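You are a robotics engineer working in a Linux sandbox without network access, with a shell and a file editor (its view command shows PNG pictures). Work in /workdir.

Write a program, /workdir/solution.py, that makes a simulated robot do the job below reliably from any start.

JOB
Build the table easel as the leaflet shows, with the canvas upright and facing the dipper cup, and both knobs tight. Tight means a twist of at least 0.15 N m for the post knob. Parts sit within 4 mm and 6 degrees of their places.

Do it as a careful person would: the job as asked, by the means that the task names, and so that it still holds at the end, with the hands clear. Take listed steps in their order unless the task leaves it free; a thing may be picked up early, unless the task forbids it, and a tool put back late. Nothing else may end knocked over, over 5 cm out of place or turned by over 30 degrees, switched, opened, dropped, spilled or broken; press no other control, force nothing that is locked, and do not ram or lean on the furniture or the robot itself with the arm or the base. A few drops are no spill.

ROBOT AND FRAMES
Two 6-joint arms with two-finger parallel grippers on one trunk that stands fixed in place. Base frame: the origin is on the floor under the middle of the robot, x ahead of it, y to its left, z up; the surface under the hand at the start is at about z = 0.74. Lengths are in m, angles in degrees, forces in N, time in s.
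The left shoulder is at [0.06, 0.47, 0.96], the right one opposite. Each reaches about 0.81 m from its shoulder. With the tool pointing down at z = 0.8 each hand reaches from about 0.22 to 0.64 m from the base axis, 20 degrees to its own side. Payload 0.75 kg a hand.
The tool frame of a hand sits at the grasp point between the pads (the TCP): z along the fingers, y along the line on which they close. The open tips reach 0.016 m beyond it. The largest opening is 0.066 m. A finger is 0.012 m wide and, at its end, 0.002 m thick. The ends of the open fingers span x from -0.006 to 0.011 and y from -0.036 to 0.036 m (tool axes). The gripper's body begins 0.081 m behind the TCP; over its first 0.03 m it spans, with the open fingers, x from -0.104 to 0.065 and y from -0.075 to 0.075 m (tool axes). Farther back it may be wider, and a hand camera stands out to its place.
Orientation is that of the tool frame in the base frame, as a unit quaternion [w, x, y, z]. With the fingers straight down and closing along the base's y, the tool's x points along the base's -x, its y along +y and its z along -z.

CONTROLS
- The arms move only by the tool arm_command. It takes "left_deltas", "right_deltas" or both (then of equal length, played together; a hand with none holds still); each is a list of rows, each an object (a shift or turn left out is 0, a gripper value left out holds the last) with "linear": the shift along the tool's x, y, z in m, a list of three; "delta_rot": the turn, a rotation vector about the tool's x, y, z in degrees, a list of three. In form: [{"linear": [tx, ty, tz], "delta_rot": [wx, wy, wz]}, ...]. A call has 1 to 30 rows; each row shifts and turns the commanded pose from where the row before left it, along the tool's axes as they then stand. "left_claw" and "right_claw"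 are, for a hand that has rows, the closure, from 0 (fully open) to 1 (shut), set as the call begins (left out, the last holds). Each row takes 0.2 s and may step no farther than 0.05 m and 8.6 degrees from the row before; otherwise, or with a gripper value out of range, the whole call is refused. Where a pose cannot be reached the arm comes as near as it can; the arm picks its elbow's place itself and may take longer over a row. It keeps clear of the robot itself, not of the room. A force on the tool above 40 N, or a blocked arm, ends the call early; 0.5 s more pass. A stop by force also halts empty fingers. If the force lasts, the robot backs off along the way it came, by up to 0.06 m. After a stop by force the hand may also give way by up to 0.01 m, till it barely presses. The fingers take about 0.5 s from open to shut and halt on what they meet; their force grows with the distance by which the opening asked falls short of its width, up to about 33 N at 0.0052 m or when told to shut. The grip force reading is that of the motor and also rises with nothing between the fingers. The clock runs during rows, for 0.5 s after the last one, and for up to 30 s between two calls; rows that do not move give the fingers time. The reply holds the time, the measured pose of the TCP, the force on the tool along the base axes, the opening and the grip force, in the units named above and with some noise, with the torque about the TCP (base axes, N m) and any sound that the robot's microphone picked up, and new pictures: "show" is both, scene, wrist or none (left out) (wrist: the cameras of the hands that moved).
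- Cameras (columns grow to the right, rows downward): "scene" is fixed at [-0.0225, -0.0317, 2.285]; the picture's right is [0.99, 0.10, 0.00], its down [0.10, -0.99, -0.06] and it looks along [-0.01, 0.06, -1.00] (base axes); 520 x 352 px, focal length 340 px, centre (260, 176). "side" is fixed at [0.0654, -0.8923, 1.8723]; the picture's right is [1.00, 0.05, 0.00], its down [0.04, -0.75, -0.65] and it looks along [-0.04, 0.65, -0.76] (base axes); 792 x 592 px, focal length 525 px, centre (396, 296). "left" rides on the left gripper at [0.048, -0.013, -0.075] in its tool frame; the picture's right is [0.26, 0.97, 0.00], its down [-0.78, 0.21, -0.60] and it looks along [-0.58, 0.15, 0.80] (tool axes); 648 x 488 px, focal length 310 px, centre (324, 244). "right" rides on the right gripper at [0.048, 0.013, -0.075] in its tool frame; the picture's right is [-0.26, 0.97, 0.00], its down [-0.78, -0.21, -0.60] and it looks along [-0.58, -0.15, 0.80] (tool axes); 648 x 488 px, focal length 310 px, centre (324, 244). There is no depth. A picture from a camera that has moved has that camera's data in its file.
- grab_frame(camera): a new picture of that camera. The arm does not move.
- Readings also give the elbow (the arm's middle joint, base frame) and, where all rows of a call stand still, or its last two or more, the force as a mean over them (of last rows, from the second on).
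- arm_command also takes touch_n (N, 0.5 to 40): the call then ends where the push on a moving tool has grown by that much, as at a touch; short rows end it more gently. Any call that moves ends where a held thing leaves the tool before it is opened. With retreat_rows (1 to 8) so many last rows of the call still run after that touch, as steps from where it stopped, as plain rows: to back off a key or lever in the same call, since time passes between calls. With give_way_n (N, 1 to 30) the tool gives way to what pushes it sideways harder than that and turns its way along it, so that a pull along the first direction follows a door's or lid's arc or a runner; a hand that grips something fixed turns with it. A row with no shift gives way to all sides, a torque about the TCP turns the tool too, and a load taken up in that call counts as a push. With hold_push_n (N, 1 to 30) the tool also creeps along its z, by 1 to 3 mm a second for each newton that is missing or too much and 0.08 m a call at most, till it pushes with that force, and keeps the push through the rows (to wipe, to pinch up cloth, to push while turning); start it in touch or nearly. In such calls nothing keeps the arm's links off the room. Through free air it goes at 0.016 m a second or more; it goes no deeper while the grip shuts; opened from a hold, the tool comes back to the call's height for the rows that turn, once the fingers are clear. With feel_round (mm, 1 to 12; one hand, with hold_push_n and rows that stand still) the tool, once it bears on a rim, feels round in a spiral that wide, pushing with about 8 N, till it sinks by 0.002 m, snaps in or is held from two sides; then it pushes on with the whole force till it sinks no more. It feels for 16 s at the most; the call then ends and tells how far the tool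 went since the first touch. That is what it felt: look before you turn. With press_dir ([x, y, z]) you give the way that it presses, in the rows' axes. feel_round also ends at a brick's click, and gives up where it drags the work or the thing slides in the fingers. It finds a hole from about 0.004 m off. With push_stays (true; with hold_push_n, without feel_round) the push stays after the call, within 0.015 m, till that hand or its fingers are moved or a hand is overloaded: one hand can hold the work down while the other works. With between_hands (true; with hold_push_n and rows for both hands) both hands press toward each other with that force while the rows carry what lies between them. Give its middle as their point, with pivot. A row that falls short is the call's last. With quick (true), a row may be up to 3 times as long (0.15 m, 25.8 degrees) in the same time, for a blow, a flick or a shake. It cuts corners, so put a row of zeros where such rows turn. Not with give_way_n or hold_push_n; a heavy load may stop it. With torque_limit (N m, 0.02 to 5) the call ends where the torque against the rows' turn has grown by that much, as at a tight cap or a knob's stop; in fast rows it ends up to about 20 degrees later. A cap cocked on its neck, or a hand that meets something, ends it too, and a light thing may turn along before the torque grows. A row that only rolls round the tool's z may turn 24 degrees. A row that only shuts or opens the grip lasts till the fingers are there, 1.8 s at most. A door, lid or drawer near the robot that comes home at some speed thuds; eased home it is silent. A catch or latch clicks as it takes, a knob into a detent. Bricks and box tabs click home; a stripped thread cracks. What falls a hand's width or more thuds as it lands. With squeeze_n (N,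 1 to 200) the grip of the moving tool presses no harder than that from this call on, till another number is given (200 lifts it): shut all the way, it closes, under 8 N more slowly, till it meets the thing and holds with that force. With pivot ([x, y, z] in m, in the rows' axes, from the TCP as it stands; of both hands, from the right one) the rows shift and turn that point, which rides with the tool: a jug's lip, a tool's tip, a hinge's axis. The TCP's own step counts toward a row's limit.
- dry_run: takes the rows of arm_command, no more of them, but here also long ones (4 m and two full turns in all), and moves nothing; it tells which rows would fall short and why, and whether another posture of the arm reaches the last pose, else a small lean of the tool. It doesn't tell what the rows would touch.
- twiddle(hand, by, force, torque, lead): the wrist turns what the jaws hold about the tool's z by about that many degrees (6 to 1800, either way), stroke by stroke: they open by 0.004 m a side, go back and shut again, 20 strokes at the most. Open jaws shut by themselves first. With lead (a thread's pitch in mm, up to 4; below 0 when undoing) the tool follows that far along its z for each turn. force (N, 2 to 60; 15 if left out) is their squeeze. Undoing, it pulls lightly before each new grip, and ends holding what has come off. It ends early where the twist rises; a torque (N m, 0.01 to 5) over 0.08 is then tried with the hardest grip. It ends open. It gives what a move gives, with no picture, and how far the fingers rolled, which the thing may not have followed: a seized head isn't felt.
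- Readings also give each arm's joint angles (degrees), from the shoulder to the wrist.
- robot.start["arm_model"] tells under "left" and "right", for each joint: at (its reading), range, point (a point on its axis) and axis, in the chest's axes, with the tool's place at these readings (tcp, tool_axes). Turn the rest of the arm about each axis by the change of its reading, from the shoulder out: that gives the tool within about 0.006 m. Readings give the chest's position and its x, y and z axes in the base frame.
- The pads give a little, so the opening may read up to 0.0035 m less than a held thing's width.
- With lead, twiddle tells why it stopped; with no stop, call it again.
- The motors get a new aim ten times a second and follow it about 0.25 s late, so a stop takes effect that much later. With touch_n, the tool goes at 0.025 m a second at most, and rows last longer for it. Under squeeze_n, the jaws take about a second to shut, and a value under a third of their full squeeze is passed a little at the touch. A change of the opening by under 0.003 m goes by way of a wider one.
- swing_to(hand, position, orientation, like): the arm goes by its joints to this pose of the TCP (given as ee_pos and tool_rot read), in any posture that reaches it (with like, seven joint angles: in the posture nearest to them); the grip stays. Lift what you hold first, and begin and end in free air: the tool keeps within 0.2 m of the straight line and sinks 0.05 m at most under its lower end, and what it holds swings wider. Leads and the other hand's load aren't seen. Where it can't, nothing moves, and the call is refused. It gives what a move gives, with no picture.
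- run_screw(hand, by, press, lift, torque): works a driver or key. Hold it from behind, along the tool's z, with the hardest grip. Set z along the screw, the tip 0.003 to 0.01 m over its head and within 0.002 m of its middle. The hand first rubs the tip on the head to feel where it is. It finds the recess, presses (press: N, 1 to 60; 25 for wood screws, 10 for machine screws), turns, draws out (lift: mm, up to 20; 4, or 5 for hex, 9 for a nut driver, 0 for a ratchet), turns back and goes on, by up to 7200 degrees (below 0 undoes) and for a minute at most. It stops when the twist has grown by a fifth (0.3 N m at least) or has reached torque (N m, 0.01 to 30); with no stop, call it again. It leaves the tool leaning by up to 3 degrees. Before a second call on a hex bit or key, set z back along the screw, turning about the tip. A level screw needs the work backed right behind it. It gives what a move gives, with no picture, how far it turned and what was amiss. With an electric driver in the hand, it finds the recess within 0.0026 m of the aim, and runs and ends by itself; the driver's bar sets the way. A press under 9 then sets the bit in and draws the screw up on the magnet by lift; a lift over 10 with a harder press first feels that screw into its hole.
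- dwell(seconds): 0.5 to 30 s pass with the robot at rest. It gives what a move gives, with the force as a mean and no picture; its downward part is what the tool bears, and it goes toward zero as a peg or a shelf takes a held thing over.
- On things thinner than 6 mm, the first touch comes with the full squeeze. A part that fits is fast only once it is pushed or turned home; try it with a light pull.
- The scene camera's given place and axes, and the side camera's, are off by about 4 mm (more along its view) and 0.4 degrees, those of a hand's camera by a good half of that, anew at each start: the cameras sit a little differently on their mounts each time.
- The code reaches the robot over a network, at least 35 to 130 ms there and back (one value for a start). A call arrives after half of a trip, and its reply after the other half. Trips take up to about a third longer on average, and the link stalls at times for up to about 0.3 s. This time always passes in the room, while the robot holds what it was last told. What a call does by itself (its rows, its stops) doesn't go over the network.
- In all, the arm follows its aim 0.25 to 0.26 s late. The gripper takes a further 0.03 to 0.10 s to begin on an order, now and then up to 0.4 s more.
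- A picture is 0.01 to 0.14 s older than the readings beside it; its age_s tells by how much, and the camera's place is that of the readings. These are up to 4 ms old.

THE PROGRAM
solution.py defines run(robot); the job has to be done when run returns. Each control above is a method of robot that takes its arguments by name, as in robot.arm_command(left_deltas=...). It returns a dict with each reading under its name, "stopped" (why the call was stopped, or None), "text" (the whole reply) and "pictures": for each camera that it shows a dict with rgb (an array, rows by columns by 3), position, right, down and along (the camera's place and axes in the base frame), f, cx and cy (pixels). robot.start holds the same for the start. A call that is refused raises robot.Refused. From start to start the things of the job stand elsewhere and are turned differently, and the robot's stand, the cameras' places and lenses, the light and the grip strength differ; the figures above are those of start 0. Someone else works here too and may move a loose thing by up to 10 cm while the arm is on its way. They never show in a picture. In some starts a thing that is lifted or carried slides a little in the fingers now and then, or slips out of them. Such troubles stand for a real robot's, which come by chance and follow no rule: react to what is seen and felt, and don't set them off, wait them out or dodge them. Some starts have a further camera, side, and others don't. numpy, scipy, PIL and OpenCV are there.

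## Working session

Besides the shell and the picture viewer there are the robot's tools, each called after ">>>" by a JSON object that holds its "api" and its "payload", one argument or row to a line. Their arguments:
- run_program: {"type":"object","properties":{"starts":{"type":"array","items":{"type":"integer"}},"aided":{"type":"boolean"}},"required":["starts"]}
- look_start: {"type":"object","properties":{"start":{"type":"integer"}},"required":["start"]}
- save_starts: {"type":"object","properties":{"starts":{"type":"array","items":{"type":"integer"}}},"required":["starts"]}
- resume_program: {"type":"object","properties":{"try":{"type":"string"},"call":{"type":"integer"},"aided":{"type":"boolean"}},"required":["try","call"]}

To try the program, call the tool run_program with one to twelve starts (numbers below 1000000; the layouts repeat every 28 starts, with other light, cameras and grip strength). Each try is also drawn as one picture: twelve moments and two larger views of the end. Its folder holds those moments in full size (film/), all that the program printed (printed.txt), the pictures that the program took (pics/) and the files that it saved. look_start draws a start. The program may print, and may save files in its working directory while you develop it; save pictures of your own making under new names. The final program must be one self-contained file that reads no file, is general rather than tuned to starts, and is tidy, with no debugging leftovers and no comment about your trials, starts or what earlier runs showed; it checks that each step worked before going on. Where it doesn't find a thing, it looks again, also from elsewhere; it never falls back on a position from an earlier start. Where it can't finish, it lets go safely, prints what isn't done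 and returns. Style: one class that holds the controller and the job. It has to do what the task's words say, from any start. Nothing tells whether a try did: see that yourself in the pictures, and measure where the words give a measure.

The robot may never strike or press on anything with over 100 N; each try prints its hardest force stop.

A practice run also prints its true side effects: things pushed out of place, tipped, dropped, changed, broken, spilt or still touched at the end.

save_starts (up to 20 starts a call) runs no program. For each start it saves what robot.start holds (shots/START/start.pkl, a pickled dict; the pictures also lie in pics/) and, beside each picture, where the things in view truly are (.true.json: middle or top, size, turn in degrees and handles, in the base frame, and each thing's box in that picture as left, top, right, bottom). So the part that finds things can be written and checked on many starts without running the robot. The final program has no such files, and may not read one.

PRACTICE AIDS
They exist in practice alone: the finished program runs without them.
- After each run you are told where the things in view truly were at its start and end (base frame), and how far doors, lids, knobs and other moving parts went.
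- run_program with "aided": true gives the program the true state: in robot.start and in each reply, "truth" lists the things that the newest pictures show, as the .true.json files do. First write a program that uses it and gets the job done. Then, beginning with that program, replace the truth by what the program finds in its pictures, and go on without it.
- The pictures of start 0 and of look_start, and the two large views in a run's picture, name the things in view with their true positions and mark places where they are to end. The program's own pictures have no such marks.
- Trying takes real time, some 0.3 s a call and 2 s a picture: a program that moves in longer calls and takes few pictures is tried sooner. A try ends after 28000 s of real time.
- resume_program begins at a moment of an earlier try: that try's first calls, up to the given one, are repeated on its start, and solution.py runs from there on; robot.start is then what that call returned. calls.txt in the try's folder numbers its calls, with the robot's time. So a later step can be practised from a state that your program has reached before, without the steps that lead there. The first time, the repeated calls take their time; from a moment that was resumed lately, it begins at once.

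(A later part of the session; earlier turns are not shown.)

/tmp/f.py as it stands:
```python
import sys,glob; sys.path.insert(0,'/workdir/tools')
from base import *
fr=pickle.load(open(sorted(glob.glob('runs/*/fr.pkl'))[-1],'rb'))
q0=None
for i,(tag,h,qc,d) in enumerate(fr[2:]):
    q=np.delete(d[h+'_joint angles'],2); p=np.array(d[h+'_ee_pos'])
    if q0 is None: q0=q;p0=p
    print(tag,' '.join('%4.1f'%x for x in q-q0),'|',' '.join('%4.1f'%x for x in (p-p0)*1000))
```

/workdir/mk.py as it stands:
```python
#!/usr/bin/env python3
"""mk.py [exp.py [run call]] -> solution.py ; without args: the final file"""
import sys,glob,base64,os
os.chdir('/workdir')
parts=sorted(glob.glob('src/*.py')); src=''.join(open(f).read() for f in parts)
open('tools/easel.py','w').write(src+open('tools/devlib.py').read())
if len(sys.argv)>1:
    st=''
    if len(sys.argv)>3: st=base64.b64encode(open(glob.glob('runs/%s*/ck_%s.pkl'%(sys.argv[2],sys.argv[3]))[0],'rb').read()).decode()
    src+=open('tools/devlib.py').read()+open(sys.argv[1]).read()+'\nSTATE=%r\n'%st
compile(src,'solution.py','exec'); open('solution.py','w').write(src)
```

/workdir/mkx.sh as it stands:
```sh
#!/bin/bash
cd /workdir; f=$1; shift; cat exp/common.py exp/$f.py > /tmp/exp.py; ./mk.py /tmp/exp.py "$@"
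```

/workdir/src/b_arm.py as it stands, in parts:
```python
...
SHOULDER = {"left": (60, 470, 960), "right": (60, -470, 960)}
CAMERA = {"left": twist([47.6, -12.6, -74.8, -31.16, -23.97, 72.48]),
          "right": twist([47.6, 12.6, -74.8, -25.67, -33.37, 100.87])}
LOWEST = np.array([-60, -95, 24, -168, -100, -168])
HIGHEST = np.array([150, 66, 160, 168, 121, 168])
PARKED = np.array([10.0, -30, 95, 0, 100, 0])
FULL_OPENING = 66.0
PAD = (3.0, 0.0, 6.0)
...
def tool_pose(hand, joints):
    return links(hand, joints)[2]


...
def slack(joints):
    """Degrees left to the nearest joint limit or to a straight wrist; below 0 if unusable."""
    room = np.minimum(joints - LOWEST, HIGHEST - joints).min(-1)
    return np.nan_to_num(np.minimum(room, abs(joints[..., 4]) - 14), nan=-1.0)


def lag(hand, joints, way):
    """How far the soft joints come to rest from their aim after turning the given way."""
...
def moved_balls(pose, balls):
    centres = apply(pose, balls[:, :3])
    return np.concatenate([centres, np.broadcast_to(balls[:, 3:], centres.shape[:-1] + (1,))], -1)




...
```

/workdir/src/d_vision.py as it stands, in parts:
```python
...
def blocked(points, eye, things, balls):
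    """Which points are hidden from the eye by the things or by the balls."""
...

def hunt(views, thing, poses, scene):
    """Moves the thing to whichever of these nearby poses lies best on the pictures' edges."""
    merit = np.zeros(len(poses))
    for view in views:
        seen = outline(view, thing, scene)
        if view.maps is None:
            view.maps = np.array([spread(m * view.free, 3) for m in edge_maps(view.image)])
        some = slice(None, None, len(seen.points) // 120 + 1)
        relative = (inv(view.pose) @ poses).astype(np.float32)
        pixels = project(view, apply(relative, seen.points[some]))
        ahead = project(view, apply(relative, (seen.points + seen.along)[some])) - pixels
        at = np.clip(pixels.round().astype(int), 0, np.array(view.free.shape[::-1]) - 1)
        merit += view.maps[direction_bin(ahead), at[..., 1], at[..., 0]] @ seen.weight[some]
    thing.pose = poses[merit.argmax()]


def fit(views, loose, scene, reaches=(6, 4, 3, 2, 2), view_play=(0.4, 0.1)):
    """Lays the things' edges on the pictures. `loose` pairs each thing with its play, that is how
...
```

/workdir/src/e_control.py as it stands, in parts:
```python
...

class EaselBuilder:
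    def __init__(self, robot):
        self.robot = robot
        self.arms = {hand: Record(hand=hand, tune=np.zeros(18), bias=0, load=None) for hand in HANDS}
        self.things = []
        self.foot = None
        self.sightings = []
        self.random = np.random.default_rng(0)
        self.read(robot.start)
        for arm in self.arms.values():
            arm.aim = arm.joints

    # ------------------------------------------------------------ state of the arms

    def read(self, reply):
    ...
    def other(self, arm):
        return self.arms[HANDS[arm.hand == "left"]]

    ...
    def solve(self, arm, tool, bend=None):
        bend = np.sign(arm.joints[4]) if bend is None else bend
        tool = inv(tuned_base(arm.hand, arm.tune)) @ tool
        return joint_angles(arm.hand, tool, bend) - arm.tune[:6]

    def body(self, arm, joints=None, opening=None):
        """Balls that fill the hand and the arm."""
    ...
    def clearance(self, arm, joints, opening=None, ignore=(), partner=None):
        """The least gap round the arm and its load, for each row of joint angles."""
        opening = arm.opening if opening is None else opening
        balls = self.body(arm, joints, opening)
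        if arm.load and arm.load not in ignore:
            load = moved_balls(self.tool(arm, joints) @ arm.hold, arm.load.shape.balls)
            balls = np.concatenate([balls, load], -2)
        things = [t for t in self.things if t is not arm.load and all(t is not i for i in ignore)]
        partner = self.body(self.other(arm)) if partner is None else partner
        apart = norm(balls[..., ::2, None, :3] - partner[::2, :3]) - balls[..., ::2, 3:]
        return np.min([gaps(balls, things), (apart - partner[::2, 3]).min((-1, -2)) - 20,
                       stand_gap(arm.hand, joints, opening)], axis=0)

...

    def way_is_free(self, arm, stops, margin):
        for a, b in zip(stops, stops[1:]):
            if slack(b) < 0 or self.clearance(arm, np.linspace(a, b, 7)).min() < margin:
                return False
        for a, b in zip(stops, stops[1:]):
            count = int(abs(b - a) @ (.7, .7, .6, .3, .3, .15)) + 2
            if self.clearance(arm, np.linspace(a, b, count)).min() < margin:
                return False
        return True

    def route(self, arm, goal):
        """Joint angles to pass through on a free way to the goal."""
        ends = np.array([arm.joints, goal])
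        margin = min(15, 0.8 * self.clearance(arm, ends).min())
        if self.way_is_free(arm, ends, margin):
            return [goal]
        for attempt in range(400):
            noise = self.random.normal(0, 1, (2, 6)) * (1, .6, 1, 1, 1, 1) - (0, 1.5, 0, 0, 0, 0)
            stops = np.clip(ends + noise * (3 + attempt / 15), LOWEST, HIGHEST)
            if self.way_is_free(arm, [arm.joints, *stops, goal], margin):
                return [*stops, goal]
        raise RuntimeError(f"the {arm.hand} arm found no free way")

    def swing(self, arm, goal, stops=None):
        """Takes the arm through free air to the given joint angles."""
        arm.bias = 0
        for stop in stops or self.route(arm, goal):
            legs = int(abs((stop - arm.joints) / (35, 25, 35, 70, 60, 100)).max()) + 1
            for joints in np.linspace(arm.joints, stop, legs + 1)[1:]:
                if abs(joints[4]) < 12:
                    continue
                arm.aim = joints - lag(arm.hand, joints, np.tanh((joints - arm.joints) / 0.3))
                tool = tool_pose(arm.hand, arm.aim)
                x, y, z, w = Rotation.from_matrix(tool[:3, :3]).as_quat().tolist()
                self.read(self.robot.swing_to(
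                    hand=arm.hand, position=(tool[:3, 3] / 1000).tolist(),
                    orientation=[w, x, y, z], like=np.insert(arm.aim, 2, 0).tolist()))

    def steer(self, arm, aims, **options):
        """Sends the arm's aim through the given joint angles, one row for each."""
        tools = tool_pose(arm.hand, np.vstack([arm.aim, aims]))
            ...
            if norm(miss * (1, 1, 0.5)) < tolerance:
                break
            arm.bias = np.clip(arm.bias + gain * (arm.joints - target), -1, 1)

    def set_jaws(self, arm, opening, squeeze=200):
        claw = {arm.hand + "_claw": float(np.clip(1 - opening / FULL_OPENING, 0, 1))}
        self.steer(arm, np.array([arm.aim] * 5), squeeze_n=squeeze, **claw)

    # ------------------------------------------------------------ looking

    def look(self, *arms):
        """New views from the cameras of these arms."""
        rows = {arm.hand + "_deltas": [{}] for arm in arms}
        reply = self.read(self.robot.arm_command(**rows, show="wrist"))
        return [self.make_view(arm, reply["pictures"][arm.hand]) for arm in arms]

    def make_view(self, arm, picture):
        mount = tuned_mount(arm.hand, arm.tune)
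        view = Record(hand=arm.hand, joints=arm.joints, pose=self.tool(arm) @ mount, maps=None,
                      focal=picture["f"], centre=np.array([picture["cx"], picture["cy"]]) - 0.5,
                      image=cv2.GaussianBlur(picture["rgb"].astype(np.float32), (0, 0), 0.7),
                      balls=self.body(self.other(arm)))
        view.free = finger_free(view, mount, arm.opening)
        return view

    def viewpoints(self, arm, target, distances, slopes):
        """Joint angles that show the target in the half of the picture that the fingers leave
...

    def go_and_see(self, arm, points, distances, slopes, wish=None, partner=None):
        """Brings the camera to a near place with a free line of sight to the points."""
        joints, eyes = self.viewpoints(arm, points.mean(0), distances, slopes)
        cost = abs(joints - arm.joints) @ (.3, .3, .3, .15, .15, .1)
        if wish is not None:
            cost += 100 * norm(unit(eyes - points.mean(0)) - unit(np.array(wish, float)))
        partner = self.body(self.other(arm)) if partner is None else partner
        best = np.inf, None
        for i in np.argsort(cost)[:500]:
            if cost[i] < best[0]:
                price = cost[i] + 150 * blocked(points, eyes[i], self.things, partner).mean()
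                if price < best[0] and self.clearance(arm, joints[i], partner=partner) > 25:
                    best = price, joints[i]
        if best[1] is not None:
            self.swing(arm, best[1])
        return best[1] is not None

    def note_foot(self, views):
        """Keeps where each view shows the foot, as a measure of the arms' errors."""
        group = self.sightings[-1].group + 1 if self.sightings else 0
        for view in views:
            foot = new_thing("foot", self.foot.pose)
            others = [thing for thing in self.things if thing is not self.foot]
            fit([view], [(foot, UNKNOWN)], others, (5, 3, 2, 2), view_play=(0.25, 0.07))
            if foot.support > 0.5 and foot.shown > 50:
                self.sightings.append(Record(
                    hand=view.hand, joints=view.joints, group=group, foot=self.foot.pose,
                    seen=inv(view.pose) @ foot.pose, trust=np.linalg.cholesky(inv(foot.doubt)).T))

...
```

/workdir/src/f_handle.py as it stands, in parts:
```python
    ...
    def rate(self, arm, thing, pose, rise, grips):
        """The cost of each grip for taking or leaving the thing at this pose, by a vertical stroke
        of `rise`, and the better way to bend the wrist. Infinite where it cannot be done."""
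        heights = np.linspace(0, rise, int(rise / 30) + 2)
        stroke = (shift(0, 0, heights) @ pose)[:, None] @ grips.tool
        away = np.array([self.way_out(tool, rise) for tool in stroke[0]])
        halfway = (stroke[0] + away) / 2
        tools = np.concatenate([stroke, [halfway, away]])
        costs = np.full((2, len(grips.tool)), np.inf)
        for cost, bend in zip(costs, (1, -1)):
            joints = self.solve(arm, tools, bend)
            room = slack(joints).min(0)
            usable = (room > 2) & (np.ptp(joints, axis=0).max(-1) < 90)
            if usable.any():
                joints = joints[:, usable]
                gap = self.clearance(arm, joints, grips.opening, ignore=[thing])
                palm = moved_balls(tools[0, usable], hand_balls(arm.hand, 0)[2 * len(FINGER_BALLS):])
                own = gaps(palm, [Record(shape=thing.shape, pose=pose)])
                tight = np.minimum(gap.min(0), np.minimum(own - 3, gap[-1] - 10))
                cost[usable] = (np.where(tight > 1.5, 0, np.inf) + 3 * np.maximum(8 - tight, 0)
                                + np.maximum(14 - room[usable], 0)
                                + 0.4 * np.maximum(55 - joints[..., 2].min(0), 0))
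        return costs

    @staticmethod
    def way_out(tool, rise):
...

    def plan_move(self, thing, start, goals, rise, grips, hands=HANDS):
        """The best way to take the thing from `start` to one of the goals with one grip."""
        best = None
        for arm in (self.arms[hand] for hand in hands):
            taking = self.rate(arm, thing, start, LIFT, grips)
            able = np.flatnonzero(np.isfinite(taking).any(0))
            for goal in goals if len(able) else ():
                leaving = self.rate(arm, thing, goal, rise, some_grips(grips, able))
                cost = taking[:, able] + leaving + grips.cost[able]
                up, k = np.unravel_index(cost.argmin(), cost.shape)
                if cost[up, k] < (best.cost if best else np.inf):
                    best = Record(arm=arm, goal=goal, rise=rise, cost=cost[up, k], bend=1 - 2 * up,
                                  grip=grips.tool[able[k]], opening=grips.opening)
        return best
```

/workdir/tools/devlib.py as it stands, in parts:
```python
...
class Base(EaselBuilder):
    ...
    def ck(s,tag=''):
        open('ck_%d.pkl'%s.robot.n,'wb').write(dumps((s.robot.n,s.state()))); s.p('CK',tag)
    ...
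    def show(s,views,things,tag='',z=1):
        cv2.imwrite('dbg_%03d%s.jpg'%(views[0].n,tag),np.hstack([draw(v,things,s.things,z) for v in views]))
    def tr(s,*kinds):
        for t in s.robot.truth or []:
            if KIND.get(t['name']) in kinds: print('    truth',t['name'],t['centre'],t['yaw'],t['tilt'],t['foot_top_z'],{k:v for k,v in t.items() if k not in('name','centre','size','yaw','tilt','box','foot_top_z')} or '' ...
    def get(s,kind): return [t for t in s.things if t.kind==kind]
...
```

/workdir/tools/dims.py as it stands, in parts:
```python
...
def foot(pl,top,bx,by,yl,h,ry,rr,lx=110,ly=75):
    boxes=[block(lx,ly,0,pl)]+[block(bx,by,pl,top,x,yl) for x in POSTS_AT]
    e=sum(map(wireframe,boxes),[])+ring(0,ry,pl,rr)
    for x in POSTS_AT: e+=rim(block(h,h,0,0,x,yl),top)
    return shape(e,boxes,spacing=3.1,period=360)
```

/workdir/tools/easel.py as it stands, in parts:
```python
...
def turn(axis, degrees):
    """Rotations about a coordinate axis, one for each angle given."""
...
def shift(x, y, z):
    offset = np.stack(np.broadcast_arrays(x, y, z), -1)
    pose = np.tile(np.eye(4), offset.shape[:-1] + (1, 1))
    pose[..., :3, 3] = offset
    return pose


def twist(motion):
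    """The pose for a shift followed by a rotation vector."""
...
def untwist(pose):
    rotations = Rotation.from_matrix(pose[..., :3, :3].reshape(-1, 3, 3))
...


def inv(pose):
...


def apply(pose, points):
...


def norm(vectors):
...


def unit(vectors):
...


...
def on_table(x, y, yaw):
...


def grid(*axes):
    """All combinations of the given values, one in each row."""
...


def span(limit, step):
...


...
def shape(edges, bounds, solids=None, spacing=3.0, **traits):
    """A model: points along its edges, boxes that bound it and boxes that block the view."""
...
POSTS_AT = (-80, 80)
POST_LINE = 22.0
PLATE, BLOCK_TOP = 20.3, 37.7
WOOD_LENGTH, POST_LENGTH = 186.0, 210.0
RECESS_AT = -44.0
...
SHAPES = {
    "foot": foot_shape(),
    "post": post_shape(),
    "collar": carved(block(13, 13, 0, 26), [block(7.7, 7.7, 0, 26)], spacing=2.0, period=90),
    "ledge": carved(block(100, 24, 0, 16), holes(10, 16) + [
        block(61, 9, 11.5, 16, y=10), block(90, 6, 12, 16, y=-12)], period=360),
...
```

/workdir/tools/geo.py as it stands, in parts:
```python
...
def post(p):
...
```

View /workdir/view/a.png

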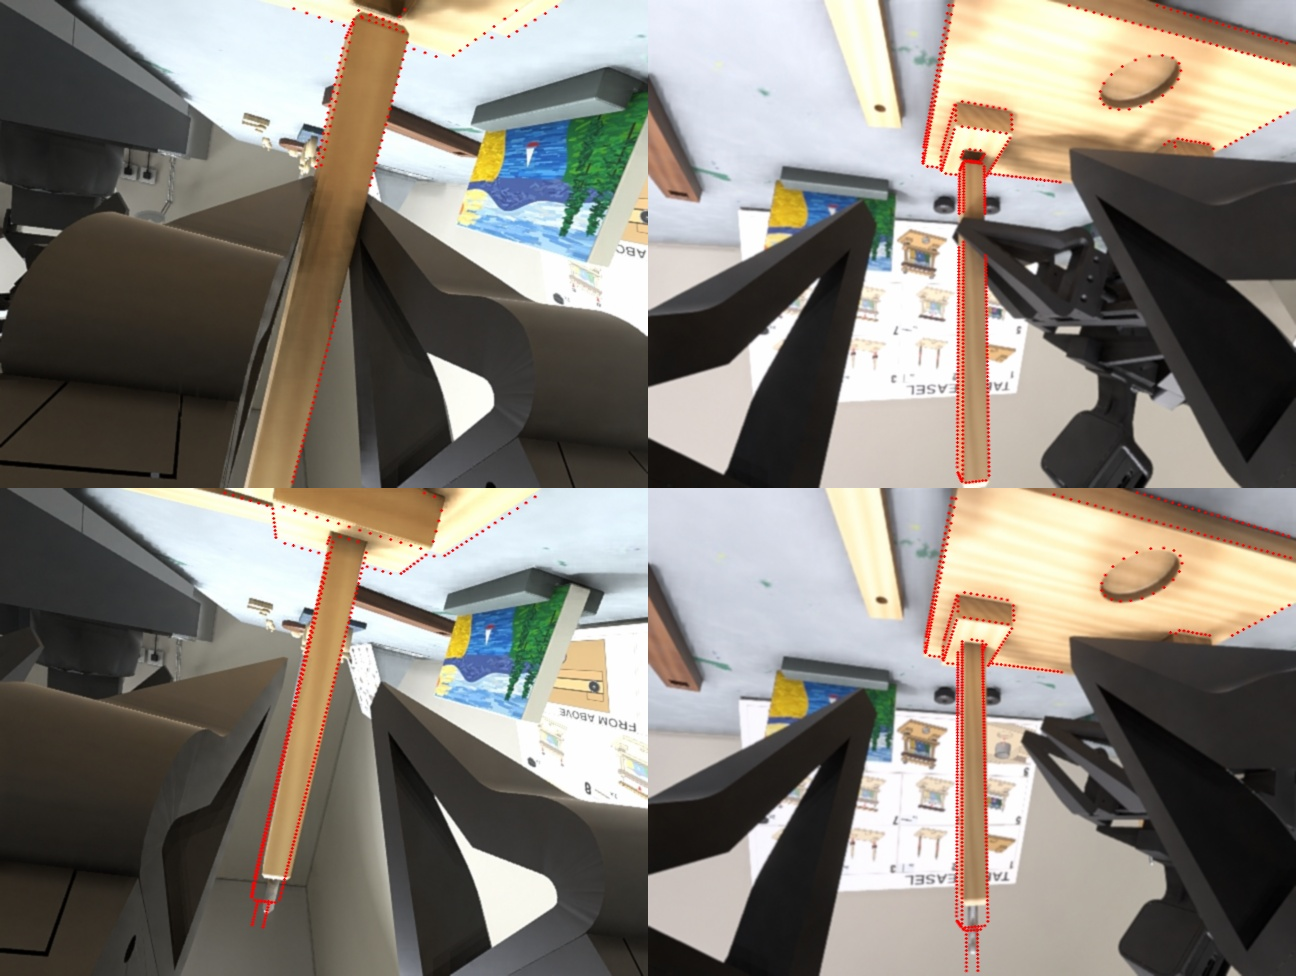

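```bash
cd /workdir
python3 - <<'E'
p='src/e_control.py'; s=open(p).read()
i=s.index('class EaselBuilder')
head='''# ---------------------------------------------------------------- the easel

SITE = on_table(340, 0, -90)
LIFT = 45.0
SOCKET_FLOOR, COLLAR_TOP = 10.0, BLOCK_TOP + 26
WOOD_TOP, STUD_TOP = SOCKET_FLOOR + WOOD_LENGTH, SOCKET_FLOOR + POST_LENGTH
GROOVE_FLOOR, RECESS_FLOOR = COLLAR_TOP + 11.5, 12.0


def new_step(kind, x, y, z, mouth, peak):
    """A part's seat on the foot, the level where it enters its fit and the level to pass over."""
    return Record(kind=kind, seat=shift(x, y, z), entry=mouth - z, rise=peak + 15 - z, part=None)


def leaflet_steps():
    return [
        *(new_step("post", x, POST_LINE, SOCKET_FLOOR, BLOCK_TOP, 48) for x in POSTS_AT[::-1]),
        *(new_step("collar", x, POST_LINE, BLOCK_TOP, WOOD_TOP, STUD_TOP) for x in POSTS_AT),
        new_step("ledge", 0, POST_LINE - 10, COLLAR_TOP, WOOD_TOP, STUD_TOP),
        new_step("canvas", 0, POST_LINE, GROOVE_FLOOR, COLLAR_TOP + 16, STUD_TOP),
        new_step("clamp", 0, POST_LINE, GROOVE_FLOOR + 90, WOOD_TOP, STUD_TOP),
        new_step("rail", 0, POST_LINE, WOOD_TOP, STUD_TOP, STUD_TOP + 5),
        *(new_step("knob", x, POST_LINE, WOOD_TOP + 12, STUD_TOP, STUD_TOP + 5) for x in POSTS_AT),
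        new_step("cup", 0, RECESS_AT, RECESS_FLOOR, PLATE, 40)]


def make_grips(points, yaws, tilts, best_tilt, width):
    """Tool poses in a thing's frame. A tilt above 0 lowers the side with the hand's camera."""
    index, yaw, tilt = grid(range(len(points)), yaws, tilts).T
    place = shift(*np.array(points, float)[index.astype(int)].T)
    return Record(tool=place @ turn(Z, yaw) @ turn(Y, 180 - tilt) @ inv(shift(*PAD)),
                  cost=0.4 * abs(tilt - best_tilt) + 2 * index, width=width,
                  opening=min(width + 16, FULL_OPENING))


def some_grips(grips, chosen):
    return Record(**{**vars(grips), "tool": grips.tool[chosen], "cost": grips.cost[chosen]})


TWO_WAYS, FOUR_WAYS, ALL_WAYS = (0, 180), range(0, 360, 90), range(0, 360, 15)
GRIPS = {
    "foot": make_grips([(x, y, 32) for y in (22, 10, 34) for x in POSTS_AT], (90, 270),
                       span(40, 10), 0, 36),
    "post": make_grips([(0, 0, 60), (0, 0, 75)], FOUR_WAYS, range(45, 86, 5), 55, 14),
    "collar": make_grips([(0, 0, 15)], FOUR_WAYS, range(-60, 71, 2), 50, 26),
    "ledge": make_grips([(x, 0, 13.5) for x in (0, 5, -5)], TWO_WAYS, span(50, 2), 18, 48),
    "canvas": make_grips([(0, 0, 78)], TWO_WAYS, span(50, 5), 15, 16),
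    "clamp": make_grips([(0, 0, 13.5)], TWO_WAYS, span(50, 5), 15, 28),
    "rail": make_grips([(0, 0, 13.5)], TWO_WAYS, span(50, 5), 15, 24),
    "knob": make_grips([(0, 0, 15)], ALL_WAYS, span(50, 10), 0, 26),
    "cup": make_grips([(0, 0, 22)], ALL_WAYS, span(50, 10), 0, 38),
}
SCREWING = make_grips([(-PAD[0], 0, 14)], (0,), (0,), 0, 26)
SCREWING.tool, SCREWING.cost = turn(Z, ALL_WAYS) @ SCREWING.tool, np.zeros(len(ALL_WAYS))

# How far a thing may be off, along and about its own axes.
ON_TABLE = np.array([8, 8, 0.3, 0.2, 0.2, 8])
IN_HAND = np.array([2, 2, 2, 2, 2, 2.0])
MOUNTED = np.array([1, 1, 0.5, 0.8, 0.8, 1.5])
UNKNOWN = np.array([30, 30, 30, 8, 8, 8.0])
# Expected size of each arm's errors: joint zeros, camera mount, place of the shoulder.
TUNE_SPREAD = np.array([1.5, 1.5, 1.5, 3, 3, 2, 1.5, 1.5, 1.5, .2, .2, .2, 4, 4, 4, .7, .7, .7])


def new_thing(kind, pose):
    return Record(kind=kind, shape=SHAPES[kind], pose=pose, seat=None, support=0.0)


def tuned_base(hand, tune):
    return shift(*SHOULDER[hand]) @ twist(tune[12:]) @ inv(shift(*SHOULDER[hand]))


def tuned_tool(hand, tune, joints):
    return tuned_base(hand, tune) @ tool_pose(hand, joints + tune[:6])


def tuned_mount(hand, tune):
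    return CAMERA[hand] @ twist(tune[6:12])


def way_out(tool, rise):
    """Where the empty hand comes from and goes back to: along its fingers if it leans far."""
    return tool @ shift(0, 0, -60) if tool[2, 2] > -0.75 else shift(0, 0, rise) @ tool


def without(things, *unwanted):
    return [thing for thing in things if all(thing is not other for other in unwanted)]


# ---------------------------------------------------------------- controller and job

'''
s=head+s[i:]
s=s.replace('''            arm.aim = arm.joints

    # ---''','''            arm.aim = arm.target = arm.joints
            arm.way = np.zeros(6)

    # ---''')
s=s.replace('''        self.foot = None
''','''        self.foot = None
        self.steps = leaflet_steps()
''')
s=s.replace('''        if arm.load and arm.load not in ignore:
            load = moved_balls(self.tool(arm, joints) @ arm.hold, arm.load.shape.balls)
            balls = np.concatenate([balls, load], -2)
        things = [t for t in self.things if t is not arm.load and all(t is not i for i in ignore)]
''','''        if arm.load and without([arm.load], *ignore):
            load = moved_balls(self.tool(arm, joints) @ arm.hold, arm.load.shape.balls)
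            balls = np.concatenate([balls, load], -2)
        things = without(self.things, arm.load, *ignore)
''')
i=s.index('    def way_is_free'); j=s.index('    # ------------------------------------------------------------ looking')
s=s[:i]+'''    def way_is_free(self, arm, stops, margin):
        if slack(np.array(stops[1:])).min() < 0 or (arm.load and np.ptp(np.sign(stops)[:, 4])):
            return False
        for fineness in (0.1, 1):
            for a, b in zip(stops, stops[1:]):
                count = int(abs(b - a) @ (.7, .7, .6, .3, .3, .15) * fineness) + 3
                if self.clearance(arm, np.linspace(a, b, count)).min() < margin:
                    return False
        return True

    def routes(self, arm, goal):
        """Free ways to the goal, each as the joint angles to pass through."""
        ends = np.array([arm.joints, goal])
        room = self.clearance(arm, ends).min()
        margin = min(15, 0.8 * room - 0.5)
        if self.way_is_free(arm, ends, margin):
            yield [goal]
        for attempt in range(600):
            noise = self.random.normal(0, 1, (2, 6)) * (1, .6, 1, 1, 1, 1) - (0, 1.5, 0, 0, 0, 0)
            stops = np.clip(ends + noise * (2 + attempt / 20), LOWEST, HIGHEST)
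            if self.way_is_free(arm, [arm.joints, *stops, goal], margin):
                yield [*stops, goal]

    def swing(self, arm, goal):
        """Takes the arm through free air to the given joint angles."""
        for _ in range(5):
            if abs(arm.joints - goal).max() < 1.5:
                return
            stops = next(self.routes(arm, goal), None)
            if stops is None:
                break
            try:
                for stop in stops:
                    legs = int(abs((stop - arm.joints) / (35, 25, 35, 70, 60, 100)).max()) + 1
                    for joints in np.linspace(arm.joints, stop, legs + 1)[1:]:
                        if abs(joints[4]) > 12:
                            self.swing_leg(arm, joints)
            except self.robot.Refused:
                continue
        raise RuntimeError(f"the {arm.hand} arm found no free way")

    def swing_leg(self, arm, joints):
        way = np.tanh((joints - arm.joints) / 0.3)
        aim = joints - lag(arm.hand, joints, way)
        tool = tool_pose(arm.hand, aim)
        x, y, z, w = Rotation.from_matrix(tool[:3, :3]).as_quat().tolist()
        reply = self.robot.swing_to(hand=arm.hand, position=(tool[:3, 3] / 1000).tolist(),
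                                    orientation=[w, x, y, z], like=np.insert(aim, 2, 0).tolist())
        arm.aim, arm.target, arm.way, arm.bias = aim, joints, way, 0
        self.take_note(arm, reply)

    def steer(self, arm, aims, **options):
        """Sends the arm's aim through the given joint angles, one row for each."""
        tools = tool_pose(arm.hand, np.vstack([arm.aim, aims]))
        rows = [{"linear": (step[:3] / 1000).tolist(), "delta_rot": step[3:].tolist()}
                for step in untwist(inv(tools[:-1]) @ tools[1:])]
        for first in range(0, len(rows), 30):
            part = {arm.hand + "_deltas": rows[first:first + 30]}
            arm.aim = aims[first:first + 30][-1]
            reply = self.take_note(arm, self.robot.arm_command(**part, **options))
            if reply["stopped"]:
                break
        return reply

    def take_note(self, arm, reply):
        """Takes in the reply to a move. Raises LookupError if the load has left the fingers."""
        self.read(reply)
        if reply["stopped"]:
            arm.aim = arm.target = arm.joints
        if arm.load and arm.opening < GRIPS[arm.load.kind].width / 2:
            lost, arm.load = arm.load, None
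            raise LookupError(f"the {lost.kind} slipped out of the fingers")
        return reply

    def follow(self, arm, path, **options):
        """Takes the joints along a path, aiming off to allow for their sag and friction."""
        aims = []
        for joints in path:
            arm.way, arm.target = np.clip(arm.way + (joints - arm.target) / 0.06, -1, 1), joints
            aims.append(joints - lag(arm.hand, joints, arm.way) - arm.bias)
        return self.steer(arm, np.array(aims), **options)

    def glide(self, arm, goal, pace=10.0, **options):
        """Moves the tool in a straight line, by `pace` millimetres a row."""
        start = self.tool(arm, arm.target)
        motion = untwist(inv(start) @ goal)
        count = int(max(norm(motion[:3]) / pace, norm(motion[3:]) / (0.4 * pace))) + 1
        path = self.solve(arm, start @ twist(np.linspace(0, 1, count + 1)[1:, None] * motion))
        if np.isnan(path).any():
            raise RuntimeError(f"the {arm.hand} arm cannot reach that far")
        return self.follow(arm, path, **options)

    def settle(self, arm, goal, points=((0, 0, 0),), tolerance=0.6):
        """Brings points of the tool exactly to their places for the goal. Each try backs off a
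        little and comes down again, so that friction acts alike, and allows for the last miss."""
        target = self.solve(arm, goal)
        above = self.solve(arm, shift(0, 0, 5) @ goal) - target
        if np.isnan(above).any():
            raise RuntimeError(f"the {arm.hand} arm cannot reach that far")
        back = target + above + np.where(above < 0, -0.15, 0.15)
        for gain in (1, .7, .6, .5, .5, .5, .5):
            self.follow(arm, [back, back, (back + target) / 2, target])
            miss = apply(self.tool(arm), np.array(points)) - apply(goal, np.array(points))
            if norm(miss * (1, 1, 0.5)).max() < tolerance:
                break
            arm.bias = np.clip(arm.bias + gain * (arm.joints - target), -1, 1)

    def set_jaws(self, arm, opening, squeeze=200):
        claw = {arm.hand + "_claw": float(np.clip(1 - opening / FULL_OPENING, 0, 1))}
        self.steer(arm, np.array([arm.aim] * 5), squeeze_n=squeeze, **claw)

'''+s[j:]
i=s.index('    def go_and_see'); j=s.index('    def note_foot')
s=s[:i]+'''    def go_and_see(self, arm, points, distances, slopes, across=(0, 0, 0), partner=None):
        """Brings the camera to a near place with a free line of sight to the points, if possible
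        one that crosses the given direction."""
        middle = points.mean(0)
        joints, eyes = self.viewpoints(arm, middle, distances, slopes)
        cost = (abs(joints - arm.joints) @ (.2, .2, .2, .1, .1, .05) + 0.2 * norm(eyes - middle)
                + 60 * abs(unit(eyes - middle) @ across))
        partner = self.body(self.other(arm)) if partner is None else partner
        best = np.inf, None
        for i in np.argsort(cost)[:1500]:
            if cost[i] < best[0]:
                price = cost[i] + 150 * blocked(points, eyes[i], self.things, partner).mean()
                if price < best[0] and self.clearance(arm, joints[i], partner=partner) > 25:
                    best = price, joints[i]
        if best[1] is not None:
            self.swing(arm, best[1])
        return best[1] is not None

'''+s[j:]
s=s.replace("others = [thing for thing in self.things if thing is not self.foot]","others = without(self.things, self.foot)")
open(p,'w').write(s)

p='src/d_vision.py'; s=open(p).read()
s=s.replace('''def hunt(views, thing, poses, scene):
    """Moves the thing to whichever of these nearby poses lies best on the pictures' edges."""
    merit = np.zeros(len(poses))
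''','''def hunt(views, thing, poses, scene):
    """Moves the thing to whichever of these nearby poses lies best on the pictures' edges."""
    merit = -0.05 * norm(untwist(inv(thing.pose) @ poses))
''')
open(p,'w').write(s)
p='src/f_handle.py'; s=open(p).read()
i=s.index('    @staticmethod'); j=s.index('    def plan_move')
s=s[:i]+s[j:]
s=s.replace('self.way_out','way_out').replace("and the better way to bend the wrist. Infinite","and each way to bend the wrist. Infinite")
s=s.replace('''best = Record(arm=arm, goal=goal, rise=rise, cost=cost[up, k], bend=1 - 2 * up,
                                  grip=grips.tool[able[k]], opening=grips.opening)''','''best = Record(arm=arm, thing=thing, goal=goal, cost=cost[up, k],
                                  bend=1 - 2 * up, grip=grips.tool[able[k]], opening=grips.opening)''')
open('src/f_plan.py','w').write(s)
import os; os.remove(p)
E
cat > src/g_handle.py <<'E'

    # ------------------------------------------------------------ taking and leaving

    def locate(self, thing, views):
        """Finds a thing near its supposed place on the table. Raises LookupError if it is gone."""
        x, y, yaw = grid(span(10, 1), span(10, 1), span(min(8, thing.shape.period // 16), 1)).T
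        before = thing.pose
        hunt(views, thing, before @ shift(x, y, 0) @ turn(Z, yaw), self.things)
        fit(views, [(thing, ON_TABLE)], self.things, (4, 3, 2, 2))
        if thing.support < 0.4:
            thing.pose = before
            raise LookupError(f"the {thing.kind} is not where it was")

    def take(self, move):
        """Closes the hand on the thing as planned."""
        arm, thing = move.arm, move.thing
        self.swing(self.other(arm), PARKED)
        self.set_jaws(arm, move.opening)
        self.swing(arm, self.solve(arm, way_out(thing.pose @ move.grip, LIFT), move.bend))
        self.locate(thing, self.look(arm))
        goal = thing.pose @ move.grip
        self.glide(arm, way_out(goal, LIFT))
        self.glide(arm, shift(0, 0, 3) @ goal, 6)
        self.settle(arm, goal, tolerance=1)
        self.set_jaws(arm, 0)
        if abs(arm.opening + 1 - GRIPS[thing.kind].width) > 3.5:
            self.release(move, LIFT)
            raise LookupError(f"the fingers missed the {thing.kind}")
        arm.load, arm.hold = thing, inv(move.grip)

    def release(self, move, rise):
        arm, move.arm.load = move.arm, None
        self.set_jaws(arm, move.opening)
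        self.glide(arm, way_out(self.tool(arm, arm.target), rise), 8)

    def mounted(self, *kinds):
        return [step.part for step in self.steps
                if step.part and (step.kind in kinds or not kinds)]

    def measure(self, arm, watchers, guides=()):
        """Finds how the load lies in the hand, and in the same pictures the easel's parts that are
        to guide it."""
        views, load = self.look(*watchers), arm.load
        x, z, pitch = grid(span(8, 1), span(8, 1), span(12, 1)).T
        pad = self.tool(arm) @ shift(*PAD)
        hunt(views, load, pad @ shift(x, 0, z) @ turn(Y, pitch) @ inv(pad) @ load.pose, self.things)
        if guides:
            self.fit_easel(views)
        fit(views, [(load, IN_HAND)] + [(guide, MOUNTED) for guide in guides], self.things)
        arm.hold = inv(self.tool(arm)) @ load.pose

    def fit_easel(self, views):
        """Finds the foot again, and moves all that is mounted along with it."""
        before = self.foot.pose
        fit(views, [(self.foot, ON_TABLE / (3, 3, 1, 1, 1, 5))], self.things, (8, 5, 3, 2))
        if self.foot.support < 0.35 or self.foot.shown < 40:
            self.foot.pose = before
        for part in self.mounted():
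            part.pose = self.foot.pose @ inv(before) @ part.pose

    # ------------------------------------------------------------ mounting

    def guides(self, step):
        """The things that the part of this step fits into or onto."""
        if step.kind in ("post", "cup"):
            return [self.foot]
        if step.kind == "canvas":
            return self.mounted("ledge")
        return [post for post in self.mounted("post") if step.seat[0, 3] in (0, post.seat[0, 3])]

    def on_the_way(self, step, seat, height):
        """The pose of the part at this height over its seat, in line with its guides."""
        pose = shift(0, 0, height) @ seat
        places, offsets = [], []
        for guide in self.guides(step):
            ideal = np.eye(4) if guide is self.foot else guide.seat
            spots = self.fitting_points(step, pose)
            if guide.kind == "post":
                spots = np.array([[*ideal[:2, 3], min(pose[2, 3], STUD_TOP)]])
            places.append(spots)
            offsets.append(apply(inv(self.foot.pose) @ guide.pose @ inv(ideal), spots) - spots)
        places, offsets = np.vstack(places), np.vstack(offsets)
        arms = places[:, 0] - places[:, 0].mean()
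        yaw = np.degrees(arms @ offsets[:, 1] / (arms @ arms + 1))
        return self.foot.pose @ shift(*offsets.mean(0)) @ pose @ turn(Z, yaw)

    @staticmethod
    def fitting_points(step, pose):
        """Where the underside of the part meets its guides."""
        reach = {"ledge": 80, "clamp": 80, "rail": 80, "canvas": 60}.get(step.kind, 0)
        return apply(pose, grid((-reach, reach), 10 * (step.kind == "ledge"), 0))

    def offset(self, step, seat, height, part):
        """How far the part's fitting points are from where they should be at this height."""
        return (self.fitting_points(step, part.pose)
                - self.fitting_points(step, self.on_the_way(step, seat, height)))

    def mount(self, step, move):
        """Carries the part over its seat and lowers it home."""
        arm, helper, part = move.arm, self.other(move.arm), move.thing
        seat = inv(self.foot.pose) @ move.goal

        def tool_at(height):
            return self.on_the_way(step, seat, height) @ inv(arm.hold)

        self.swing(arm, self.solve(arm, tool_at(step.rise)))
        stroke = self.solve(arm, np.array([tool_at(h) for h in np.linspace(0, step.rise, 5)]))
        mouth = self.fitting_points(step, self.on_the_way(step, seat, step.entry))
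        sight = unit(mouth.mean(0) - (self.tool(arm) @ CAMERA[arm.hand])[:3, 3])
        watchers = [arm]
        if self.go_and_see(helper, np.vstack([mouth + (0, 0, 2), mouth + (0, 0, 8)]),
                           np.array([130, 170, 220]) + norm(mouth[0] - mouth[1]) / 2,
                           (15, 25, 35, 45), sight, self.body(arm, stroke).reshape(-1, 4)):
            watchers.append(helper)
        self.measure(arm, watchers, self.guides(step))
        self.glide(arm, tool_at(step.rise))
        self.glide(arm, tool_at(step.entry + 6), 6)
        self.measure(arm, watchers, self.guides(step))
        self.settle(arm, tool_at(step.entry + 3), self.fitting_points(step, arm.hold))
        return tool_at, watchers, seat
E
cat > exp/common.py <<'E'
class Com(Base):
    def err(s,arm,goal,pt=(0,0,0)):
        T=s.tool(arm); return np.r_[(apply(T,np.array([pt]))-apply(goal,np.array([pt])))[0],untwist(T@inv(goal))[3:]]
    def F(s,arm): return s.robot.last[arm.hand+'_ft_force']
    def look(s,*arms):
        s.looked=EaselBuilder.look(s,*arms); return s.looked
    def locate(s,t,views):
        T=t.pose
        try: EaselBuilder.locate(s,t,views)
        finally: s.p('locate',t.kind,untwist(inv(T)@t.pose),'sup %.2f %.0f'%(t.support,t.shown)); s.show(views,[t])
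    def take(s,m):
        s.p('take',m.thing.kind,m.arm.hand,'cost %.1f bend %d tilt %.0f'%(m.cost,m.bend,np.degrees(np.arcsin(-m.grip[2,0]))),m.thing.pose[:3,3]); EaselBuilder.take(s,m); s.p('  grip %.1f'%m.arm.opening,s.robot.last[m.arm.hand+'_grasp_force'],s.err(m.arm,m.thing.pose@m.grip))
    def measure(s,arm,watchers,guides=()):
        L=[arm.load,*guides]; T=[x.pose for x in L]; EaselBuilder.measure(s,arm,watchers,guides)
        s.p(' | '.join('%s %s %.2f/%.0f'%(x.kind,np.round(untwist(inv(T0)@x.pose),1),x.support,x.shown) for x,T0 in zip(L,T))); s.show(s.looked,L)
    def settle(s,arm,goal,points=((0,0,0),),tolerance=.6):
        n=s.robot.n; EaselBuilder.settle(s,arm,goal,points,tolerance); s.p('  settled in',s.robot.n-n,(apply(s.tool(arm),np.array(points))-apply(goal,np.array(points))).ravel())
    def goals(s,step): return [s.foot.pose@step.seat@turn(Z,a) for a in range(0,360,max(90,SHAPES[step.kind].period))]
    def plan(s,step):
        G=SCREWING if step.kind=='knob' else GRIPS[step.kind]
        M=[m for m in (s.plan_move(t,t.pose,s.goals(step),step.rise,G) for t in s.get(step.kind) if t.seat is None) if m]
        return min(M,key=lambda m:m.cost) if M else None
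    def trial(s,step,hs,m=None):
        m=m or s.plan(step); arm=m.arm; s.take(m); s.glide(arm,shift(0,0,LIFT)@s.tool(arm,arm.target),5)
        tool_at,W,seat=s.mount(step,m); s.tr(step.kind)
        for h in hs:
            s.glide(arm,tool_at(h),2.5 if h>step.entry-15 else 5); s.p('h',h,s.offset(step,seat,h,m.thing).ravel(),s.F(arm))
        s.measure(arm,W,s.guides(step)); s.tr(step.kind); s.release(m,step.rise); t=m.thing; t.seat=seat; step.part=t; t.pose=s.foot.pose@seat
        v=s.look(*W); fit(v,[(t,IN_HAND)],s.things); s.show(v,[t]); s.p('seen',untwist(inv(s.foot.pose@seat)@t.pose),t.support); s.tr(step.kind,'foot'); s.ck(step.kind)
E
python3 - <<'E'
p='/workdir/tools/devlib.py'; s=open(p).read()
i=s.index('    def swing(s'); j=s.index('    def make_view')
s=s[:i]+'''    def swing_leg(s,arm,joints):
        q0=arm.joints; a0=arm.aim
        try: EaselBuilder.swing_leg(s,arm,joints)
        except s.robot.Refused as e: s.p('REFUSED',q0,joints,e); raise
        s.moves.append((s.robot.n,'swing',arm.hand,q0,a0,arm.aim[None],arm.joints,arm.load and arm.load.kind))
'''+s[j:]
open(p,'w').write(s)
E
cat > exp/e6.py <<'E'
class Dev(Com):
    def main(s):
        s.steps=leaflet_steps()
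        for a in s.arms.values(): a.target=a.joints; a.way=np.zeros(6)
        for t in s.things: t.shape=SHAPES[t.kind]
        p=s.get('post')[1]; p.seat=s.steps[0].seat; p.pose=s.foot.pose@p.seat; s.steps[0].part=p
        for t in s.things:
            if t.seat is None and t is not s.foot: t.pose=t.pose.copy(); t.pose[2,3]=746 if t.kind in('post','canvas') else 740
        print([(t.kind,t.pose[:3,3]) for t in s.things])
        s.trial(s.steps[1],(20,12,5,-1))
        s.trial(s.steps[2],(150,140,110,80,50,20,5,-1.5))
        s.trial(s.steps[3],(150,140,110,80,50,20,5,-1.5))
E
./mkx.sh e6 021 136
```

```text
(no output)
```

>>> {"api": "resume_program", "payload": {
  "try": "021_start2",
  "call": 136,
  "aided": true
}}

```text
start 2: the program ran to its end; ended at 292 s after 51 calls; force stops 0; side effects: ea collar0 is still touched; picture: runs/022_start2/film.png
truly, at the start (base frame, m): easel foot middle [0.369, 0.048, 0.759], turned -103.0 degrees; easel post middle [0.58, 0.251, 0.851], turned -107.0 degrees; square collar middle [0.46, 0.269, 0.753], turned -157.0 degrees; easel post middle [0.559, 0.184, 0.851], turned -107.0 degrees; square collar middle [0.376, 0.229, 0.753], turned -143.0 degrees; grooved ledge middle [0.377, 0.399, 0.748], turned 48.0 degrees; landscape canvas middle [0.519, -0.185, 0.791], turned -92.0 degrees; clamp bar middle [0.473, -0.321, 0.748], turned 163.0 degrees; head rail middle [0.286, -0.153, 0.746], turned -171.0 degrees; dipper cup middle [0.224, 0.194, 0.754], turned 30.0 degrees; post knob middle [0.526, -0.069, 0.748], turned 117.0 degrees; post knob middle [0.515, -0.015, 0.748], turned -76.0 degrees; post holder middle [0.57, 0.217, 0.753], turned -107.0 degrees; canvas rest middle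 [0.519, -0.185, 0.748], turned -92.0 degrees
truly, at the end (base frame, m): easel foot middle [0.341, 0.002, 0.759], turned -89.0 degrees; easel post middle [0.362, 0.083, 0.855], turned -179.0 degrees; square collar middle [0.462, 0.269, 0.799], turned -157.0 degrees; easel post middle [0.365, -0.077, 0.855], turned -179.0 degrees; square collar middle [0.376, 0.229, 0.753], turned -143.0 degrees; grooved ledge middle [0.377, 0.399, 0.748], turned 48.0 degrees; landscape canvas middle [0.519, -0.185, 0.791], turned -92.0 degrees; clamp bar middle [0.473, -0.321, 0.748], turned 163.0 degrees; head rail middle [0.286, -0.153, 0.746], turned -171.0 degrees; dipper cup middle [0.224, 0.194, 0.754], turned 30.0 degrees; post knob middle [0.526, -0.069, 0.748], turned 117.0 degrees; post knob middle [0.515, -0.015, 0.748], turned -76.0 degrees; post holder middle [0.569, 0.218, 0.753], turned -108.0 degrees; long frame moulding middle [0.37, 0.64, 0.751], turned -2.0 degrees; leaflet middle [0.704, -0.105, 0.873], turned -87.0 degrees; manikin forearm middle [0.395, -0.56, 0.784], turned -90.0 degrees
 foot [ 0.   0.  -0.1 -0.  -0.   0. ] 0.80/179
[161 247s]   settled in 3 [-0.17  0.11 -1.07 -0.17  0.11 -1.07]
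    truth easel post [0.362, 0.081, 0.885] -179.0 0 [0.78, 0.99] 
    truth easel post [0.365, -0.077, 0.855] -179.0 0 [0.75, 0.96] 
[162 248s] h 20 [ 0.6   1.08 -0.04  0.6   1.08 -0.04] [-2.2, 1.2, 1.6]
[163 249s] h 12 [0.37 0.99 0.81 0.37 0.99 0.81] [-2.7, 1.3, 2.6]
[164 250s] h 5 [0.2 1.2 0.  0.2 1.2 0. ] [-3.5, 1.1, 2.0]
[165 251s] h -1 [0.42 0.88 0.43 0.42 0.88 0.43] [-3.5, 1.6, 2.7]
[166 252s] post [ 0.   0.5  1.5 -0.2 -0.2  0.5] 0.68/145 | foot [-0.9  0.1  0.1  0.1  0.2 -0.2] 0.73/247
    truth easel post [0.363, 0.082, 0.855] -179.0 0 [0.75, 0.96] 
    truth easel post [0.365, -0.077, 0.855] -179.0 0 [0.75, 0.96] 
[169 258s] seen [-0.41  0.89 -0.04  0.9  -0.09  0.22] 0.7073045709908012
    truth easel foot [0.341, 0.002, 0.759] -89.0 0 [0.74, 0.778] 
    truth easel post [0.362, 0.083, 0.855] -179.0 0 [0.75, 0.96] 
    truth easel post [0.365, -0.077, 0.855] -179.0 0 [0.75, 0.96] 
[169 258s] CK post
[169 258s] take collar left cost 15.0 bend 1 tilt 54 [465. 271. 740.]
[181 281s] locate collar [-0.82  2.07  0.31 -0.   -0.    0.26] sup 0.86 125
[185 288s]   settled in 2 [0.04 0.67 0.26]
[186 289s]   grip 24.9 21.1 [ 1.26  0.47  0.76 -0.05 -0.08  0.15]
Traceback (most recent call last):
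  File "solution.py", line 1085, in run
    try: c.main()
         ~~~~~~^^
  File "solution.py", line 1127, in main
    s.trial(s.steps[2],(150,140,110,80,50,20,5,-1.5))
    ~~~~~~~^^^^^^^^^^^^^^^^^^^^^^^^^^^^^^^^^^^^^^^^^^
  File "solution.py", line 1112, in trial
    tool_at,W,seat=s.mount(step,m); s.tr(step.kind)
                   ~~~~~~~^^^^^^^^
  File "solution.py", line 1004, in mount
    self.swing(arm, self.solve(arm, tool_at(step.rise)))
                                    ~~~~~~~^^^^^^^^^^^
  File "solution.py", line 1002, in tool_at
    return self.on_the_way(step, seat, height) @ inv(arm.hold)
           ~~~~~~~~~~~~~~~^^^^^^^^^^^^^^^^^^^^
  File "solution.py", line 980, in on_the_way
    places, offsets = np.vstack(places), np.vstack(offsets)
                      ~~~~~~~~~^^^^^^^^
ValueError: need at least one array to concatenate
[187 292s] CK end
real 106 s cpu 17
```

```bash
cd /workdir && sed -i 's/if step.seat\[0, 3\] in (0, post.seat\[0, 3\])\]/if abs(step.seat - post.seat)[0, 3] < 99]/' src/g_handle.py && cat > exp/e6.py <<'E'
class Dev(Com):
    def main(s):
        s.trial(s.steps[2],(150,140,110,80,50,20,5,-1.5))
        s.trial(s.steps[3],(150,140,110,80,50,20,5,-1.5))
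        s.trial(s.steps[4],(124,115,90,60,30,5,-1.5))
E
./mkx.sh e6 022 169
```

```text
(no output)
```

>>> {"api": "resume_program", "payload": {
  "try": "022_start2",
  "call": 169,
  "aided": true
}}

```text
start 2: the program ran to its end; ended at 325 s after 43 calls; force stops 0; side effects: none; picture: runs/023_start2/film.png
truly, at the start (base frame, m): easel foot middle [0.369, 0.048, 0.759], turned -103.0 degrees; easel post middle [0.58, 0.251, 0.851], turned -107.0 degrees; square collar middle [0.46, 0.269, 0.753], turned -157.0 degrees; easel post middle [0.559, 0.184, 0.851], turned -107.0 degrees; square collar middle [0.376, 0.229, 0.753], turned -143.0 degrees; grooved ledge middle [0.377, 0.399, 0.748], turned 48.0 degrees; landscape canvas middle [0.519, -0.185, 0.791], turned -92.0 degrees; clamp bar middle [0.473, -0.321, 0.748], turned 163.0 degrees; head rail middle [0.286, -0.153, 0.746], turned -171.0 degrees; dipper cup middle [0.224, 0.194, 0.754], turned 30.0 degrees; post knob middle [0.526, -0.069, 0.748], turned 117.0 degrees; post knob middle [0.515, -0.015, 0.748], turned -76.0 degrees; post holder middle [0.57, 0.217, 0.753], turned -107.0 degrees; canvas rest middle [0.519, -0.185, 0.748], turned -92.0 degrees
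truly, at the end (base frame, m): easel foot middle [0.342, 0.0, 0.759], turned -90.0 degrees; easel post middle [0.364, 0.08, 0.855], turned -179.0 degrees; square collar middle [0.46, 0.269, 0.753], turned -157.0 degrees; easel post middle [0.365, -0.08, 0.855], turned -179.0 degrees; square collar middle [0.364, 0.081, 0.791], turned -89.0 degrees; grooved ledge middle [0.377, 0.399, 0.748], turned 48.0 degrees; landscape canvas middle [0.519, -0.185, 0.791], turned -92.0 degrees; clamp bar middle [0.473, -0.321, 0.748], turned 163.0 degrees; head rail middle [0.286, -0.153, 0.746], turned -171.0 degrees; dipper cup middle [0.224, 0.194, 0.754], turned 30.0 degrees; post knob middle [0.526, -0.069, 0.748], turned 117.0 degrees; post knob middle [0.515, -0.015, 0.748], turned -76.0 degrees; post holder middle [0.569, 0.218, 0.753], turned -107.0 degrees; canvas rest middle [0.519, -0.185, 0.748], turned -92.0 degrees; leaflet middle [0.704, -0.105, 0.873], turned -87.0 degrees
[169 258s] take collar left cost 14.5 bend 1 tilt 52 [381. 231. 740.]
[180 277s] locate collar [ 2.24  0.25  0.31 -0.03 -0.03 -0.37] sup 0.89 129
[185 285s]   settled in 3 [ 0.05 -0.07 -0.44]
[186 287s]   grip 25.2 21.0 [ 0.44 -0.87 -1.05 -0.29  0.02 -0.17]
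[194 298s] collar [-8.9  0.7  1.5  0.6  1.7 -0.1] 0.78/102 | post [ 1.9  0.4  0.6 -0.2 -0.3 -0.7] 0.48/195
[197 302s] collar [ 0.2 -0.3 -0.1 -0.8 -0.2 -0.3] 0.62/120 | post [-0.  -0.3  0.2  0.4 -0.3 -0.2] 0.59/109
[200 307s]   settled in 3 [ 0.09  0.17 -0.23  0.09  0.17 -0.23]
    truth square collar [0.46, 0.269, 0.753] -157.0 0 [0.74, 0.766] 
    truth square collar [0.361, 0.08, 0.953] -88.0 1 [0.94, 0.967] 
[201 308s] h 150 [ 2.37 -2.26  7.02  2.37 -2.26  7.02] [-0.6, 0.3, 6.9]
[202 309s] h 140 [ 3.99 -3.97 13.31  3.99 -3.97 13.31] [-0.3, 0.1, 12.9]
[203 311s] h 110 [ 2.99 -0.01  2.37  2.99 -0.01  2.37] [0.3, 1.0, 4.3]
[204 313s] h 80 [3.02 0.67 1.82 3.02 0.67 1.82] [1.1, 1.8, 4.0]
[205 315s] h 50 [3.21 2.17 0.24 3.21 2.17 0.24] [-0.4, 2.1, 4.1]
[206 317s] h 20 [3.13 2.73 1.83 3.13 2.73 1.83] [-4.3, 7.5, 4.8]
[207 318s] h 5 [3.4  2.88 1.61 3.4  2.88 1.61] [-4.3, 7.7, 4.8]
[208 319s] h -1.5 [3.43 2.84 1.45 3.43 2.84 1.45] [-4.1, 7.3, 6.1]
[209 320s] collar [ 4.9 -0.1  3.2 -0.3  3.6 -0.8] 0.73/96 | post [-2.8  3.   0.2 -0.2 -0.1  0.7] 0.49/154
    truth square collar [0.46, 0.269, 0.753] -157.0 0 [0.74, 0.766] 
    truth square collar [0.364, 0.08, 0.794] -89.0 4 [0.78, 0.808] 
[212 325s] seen [-0.86  1.17 -0.16  0.07 -0.75  1.72] 0.788692882668691
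    truth easel foot [0.342, 0.0, 0.759] -90.0 0 [0.74, 0.778] 
    truth square collar [0.46, 0.269, 0.753] -157.0 0 [0.74, 0.766] 
    truth square collar [0.364, 0.081, 0.791] -89.0 0 [0.778, 0.804] 
[212 325s] CK collar
Traceback (most recent call last):
  File "solution.py", line 1085, in run
    try: c.main()
         ~~~~~~^^
  File "solution.py", line 1120, in main
    s.trial(s.steps[3],(150,140,110,80,50,20,5,-1.5))
    ~~~~~~~^^^^^^^^^^^^^^^^^^^^^^^^^^^^^^^^^^^^^^^^^^
  File "solution.py", line 1111, in trial
    m=m or s.plan(step); arm=m.arm; s.take(m); s.glide(arm,shift(0,0,LIFT)@s.tool(arm,arm.target),5)
                             ^^^^^
AttributeError: 'NoneType' object has no attribute 'arm'
[212 325s] CK end
real 94 s cpu 12
```

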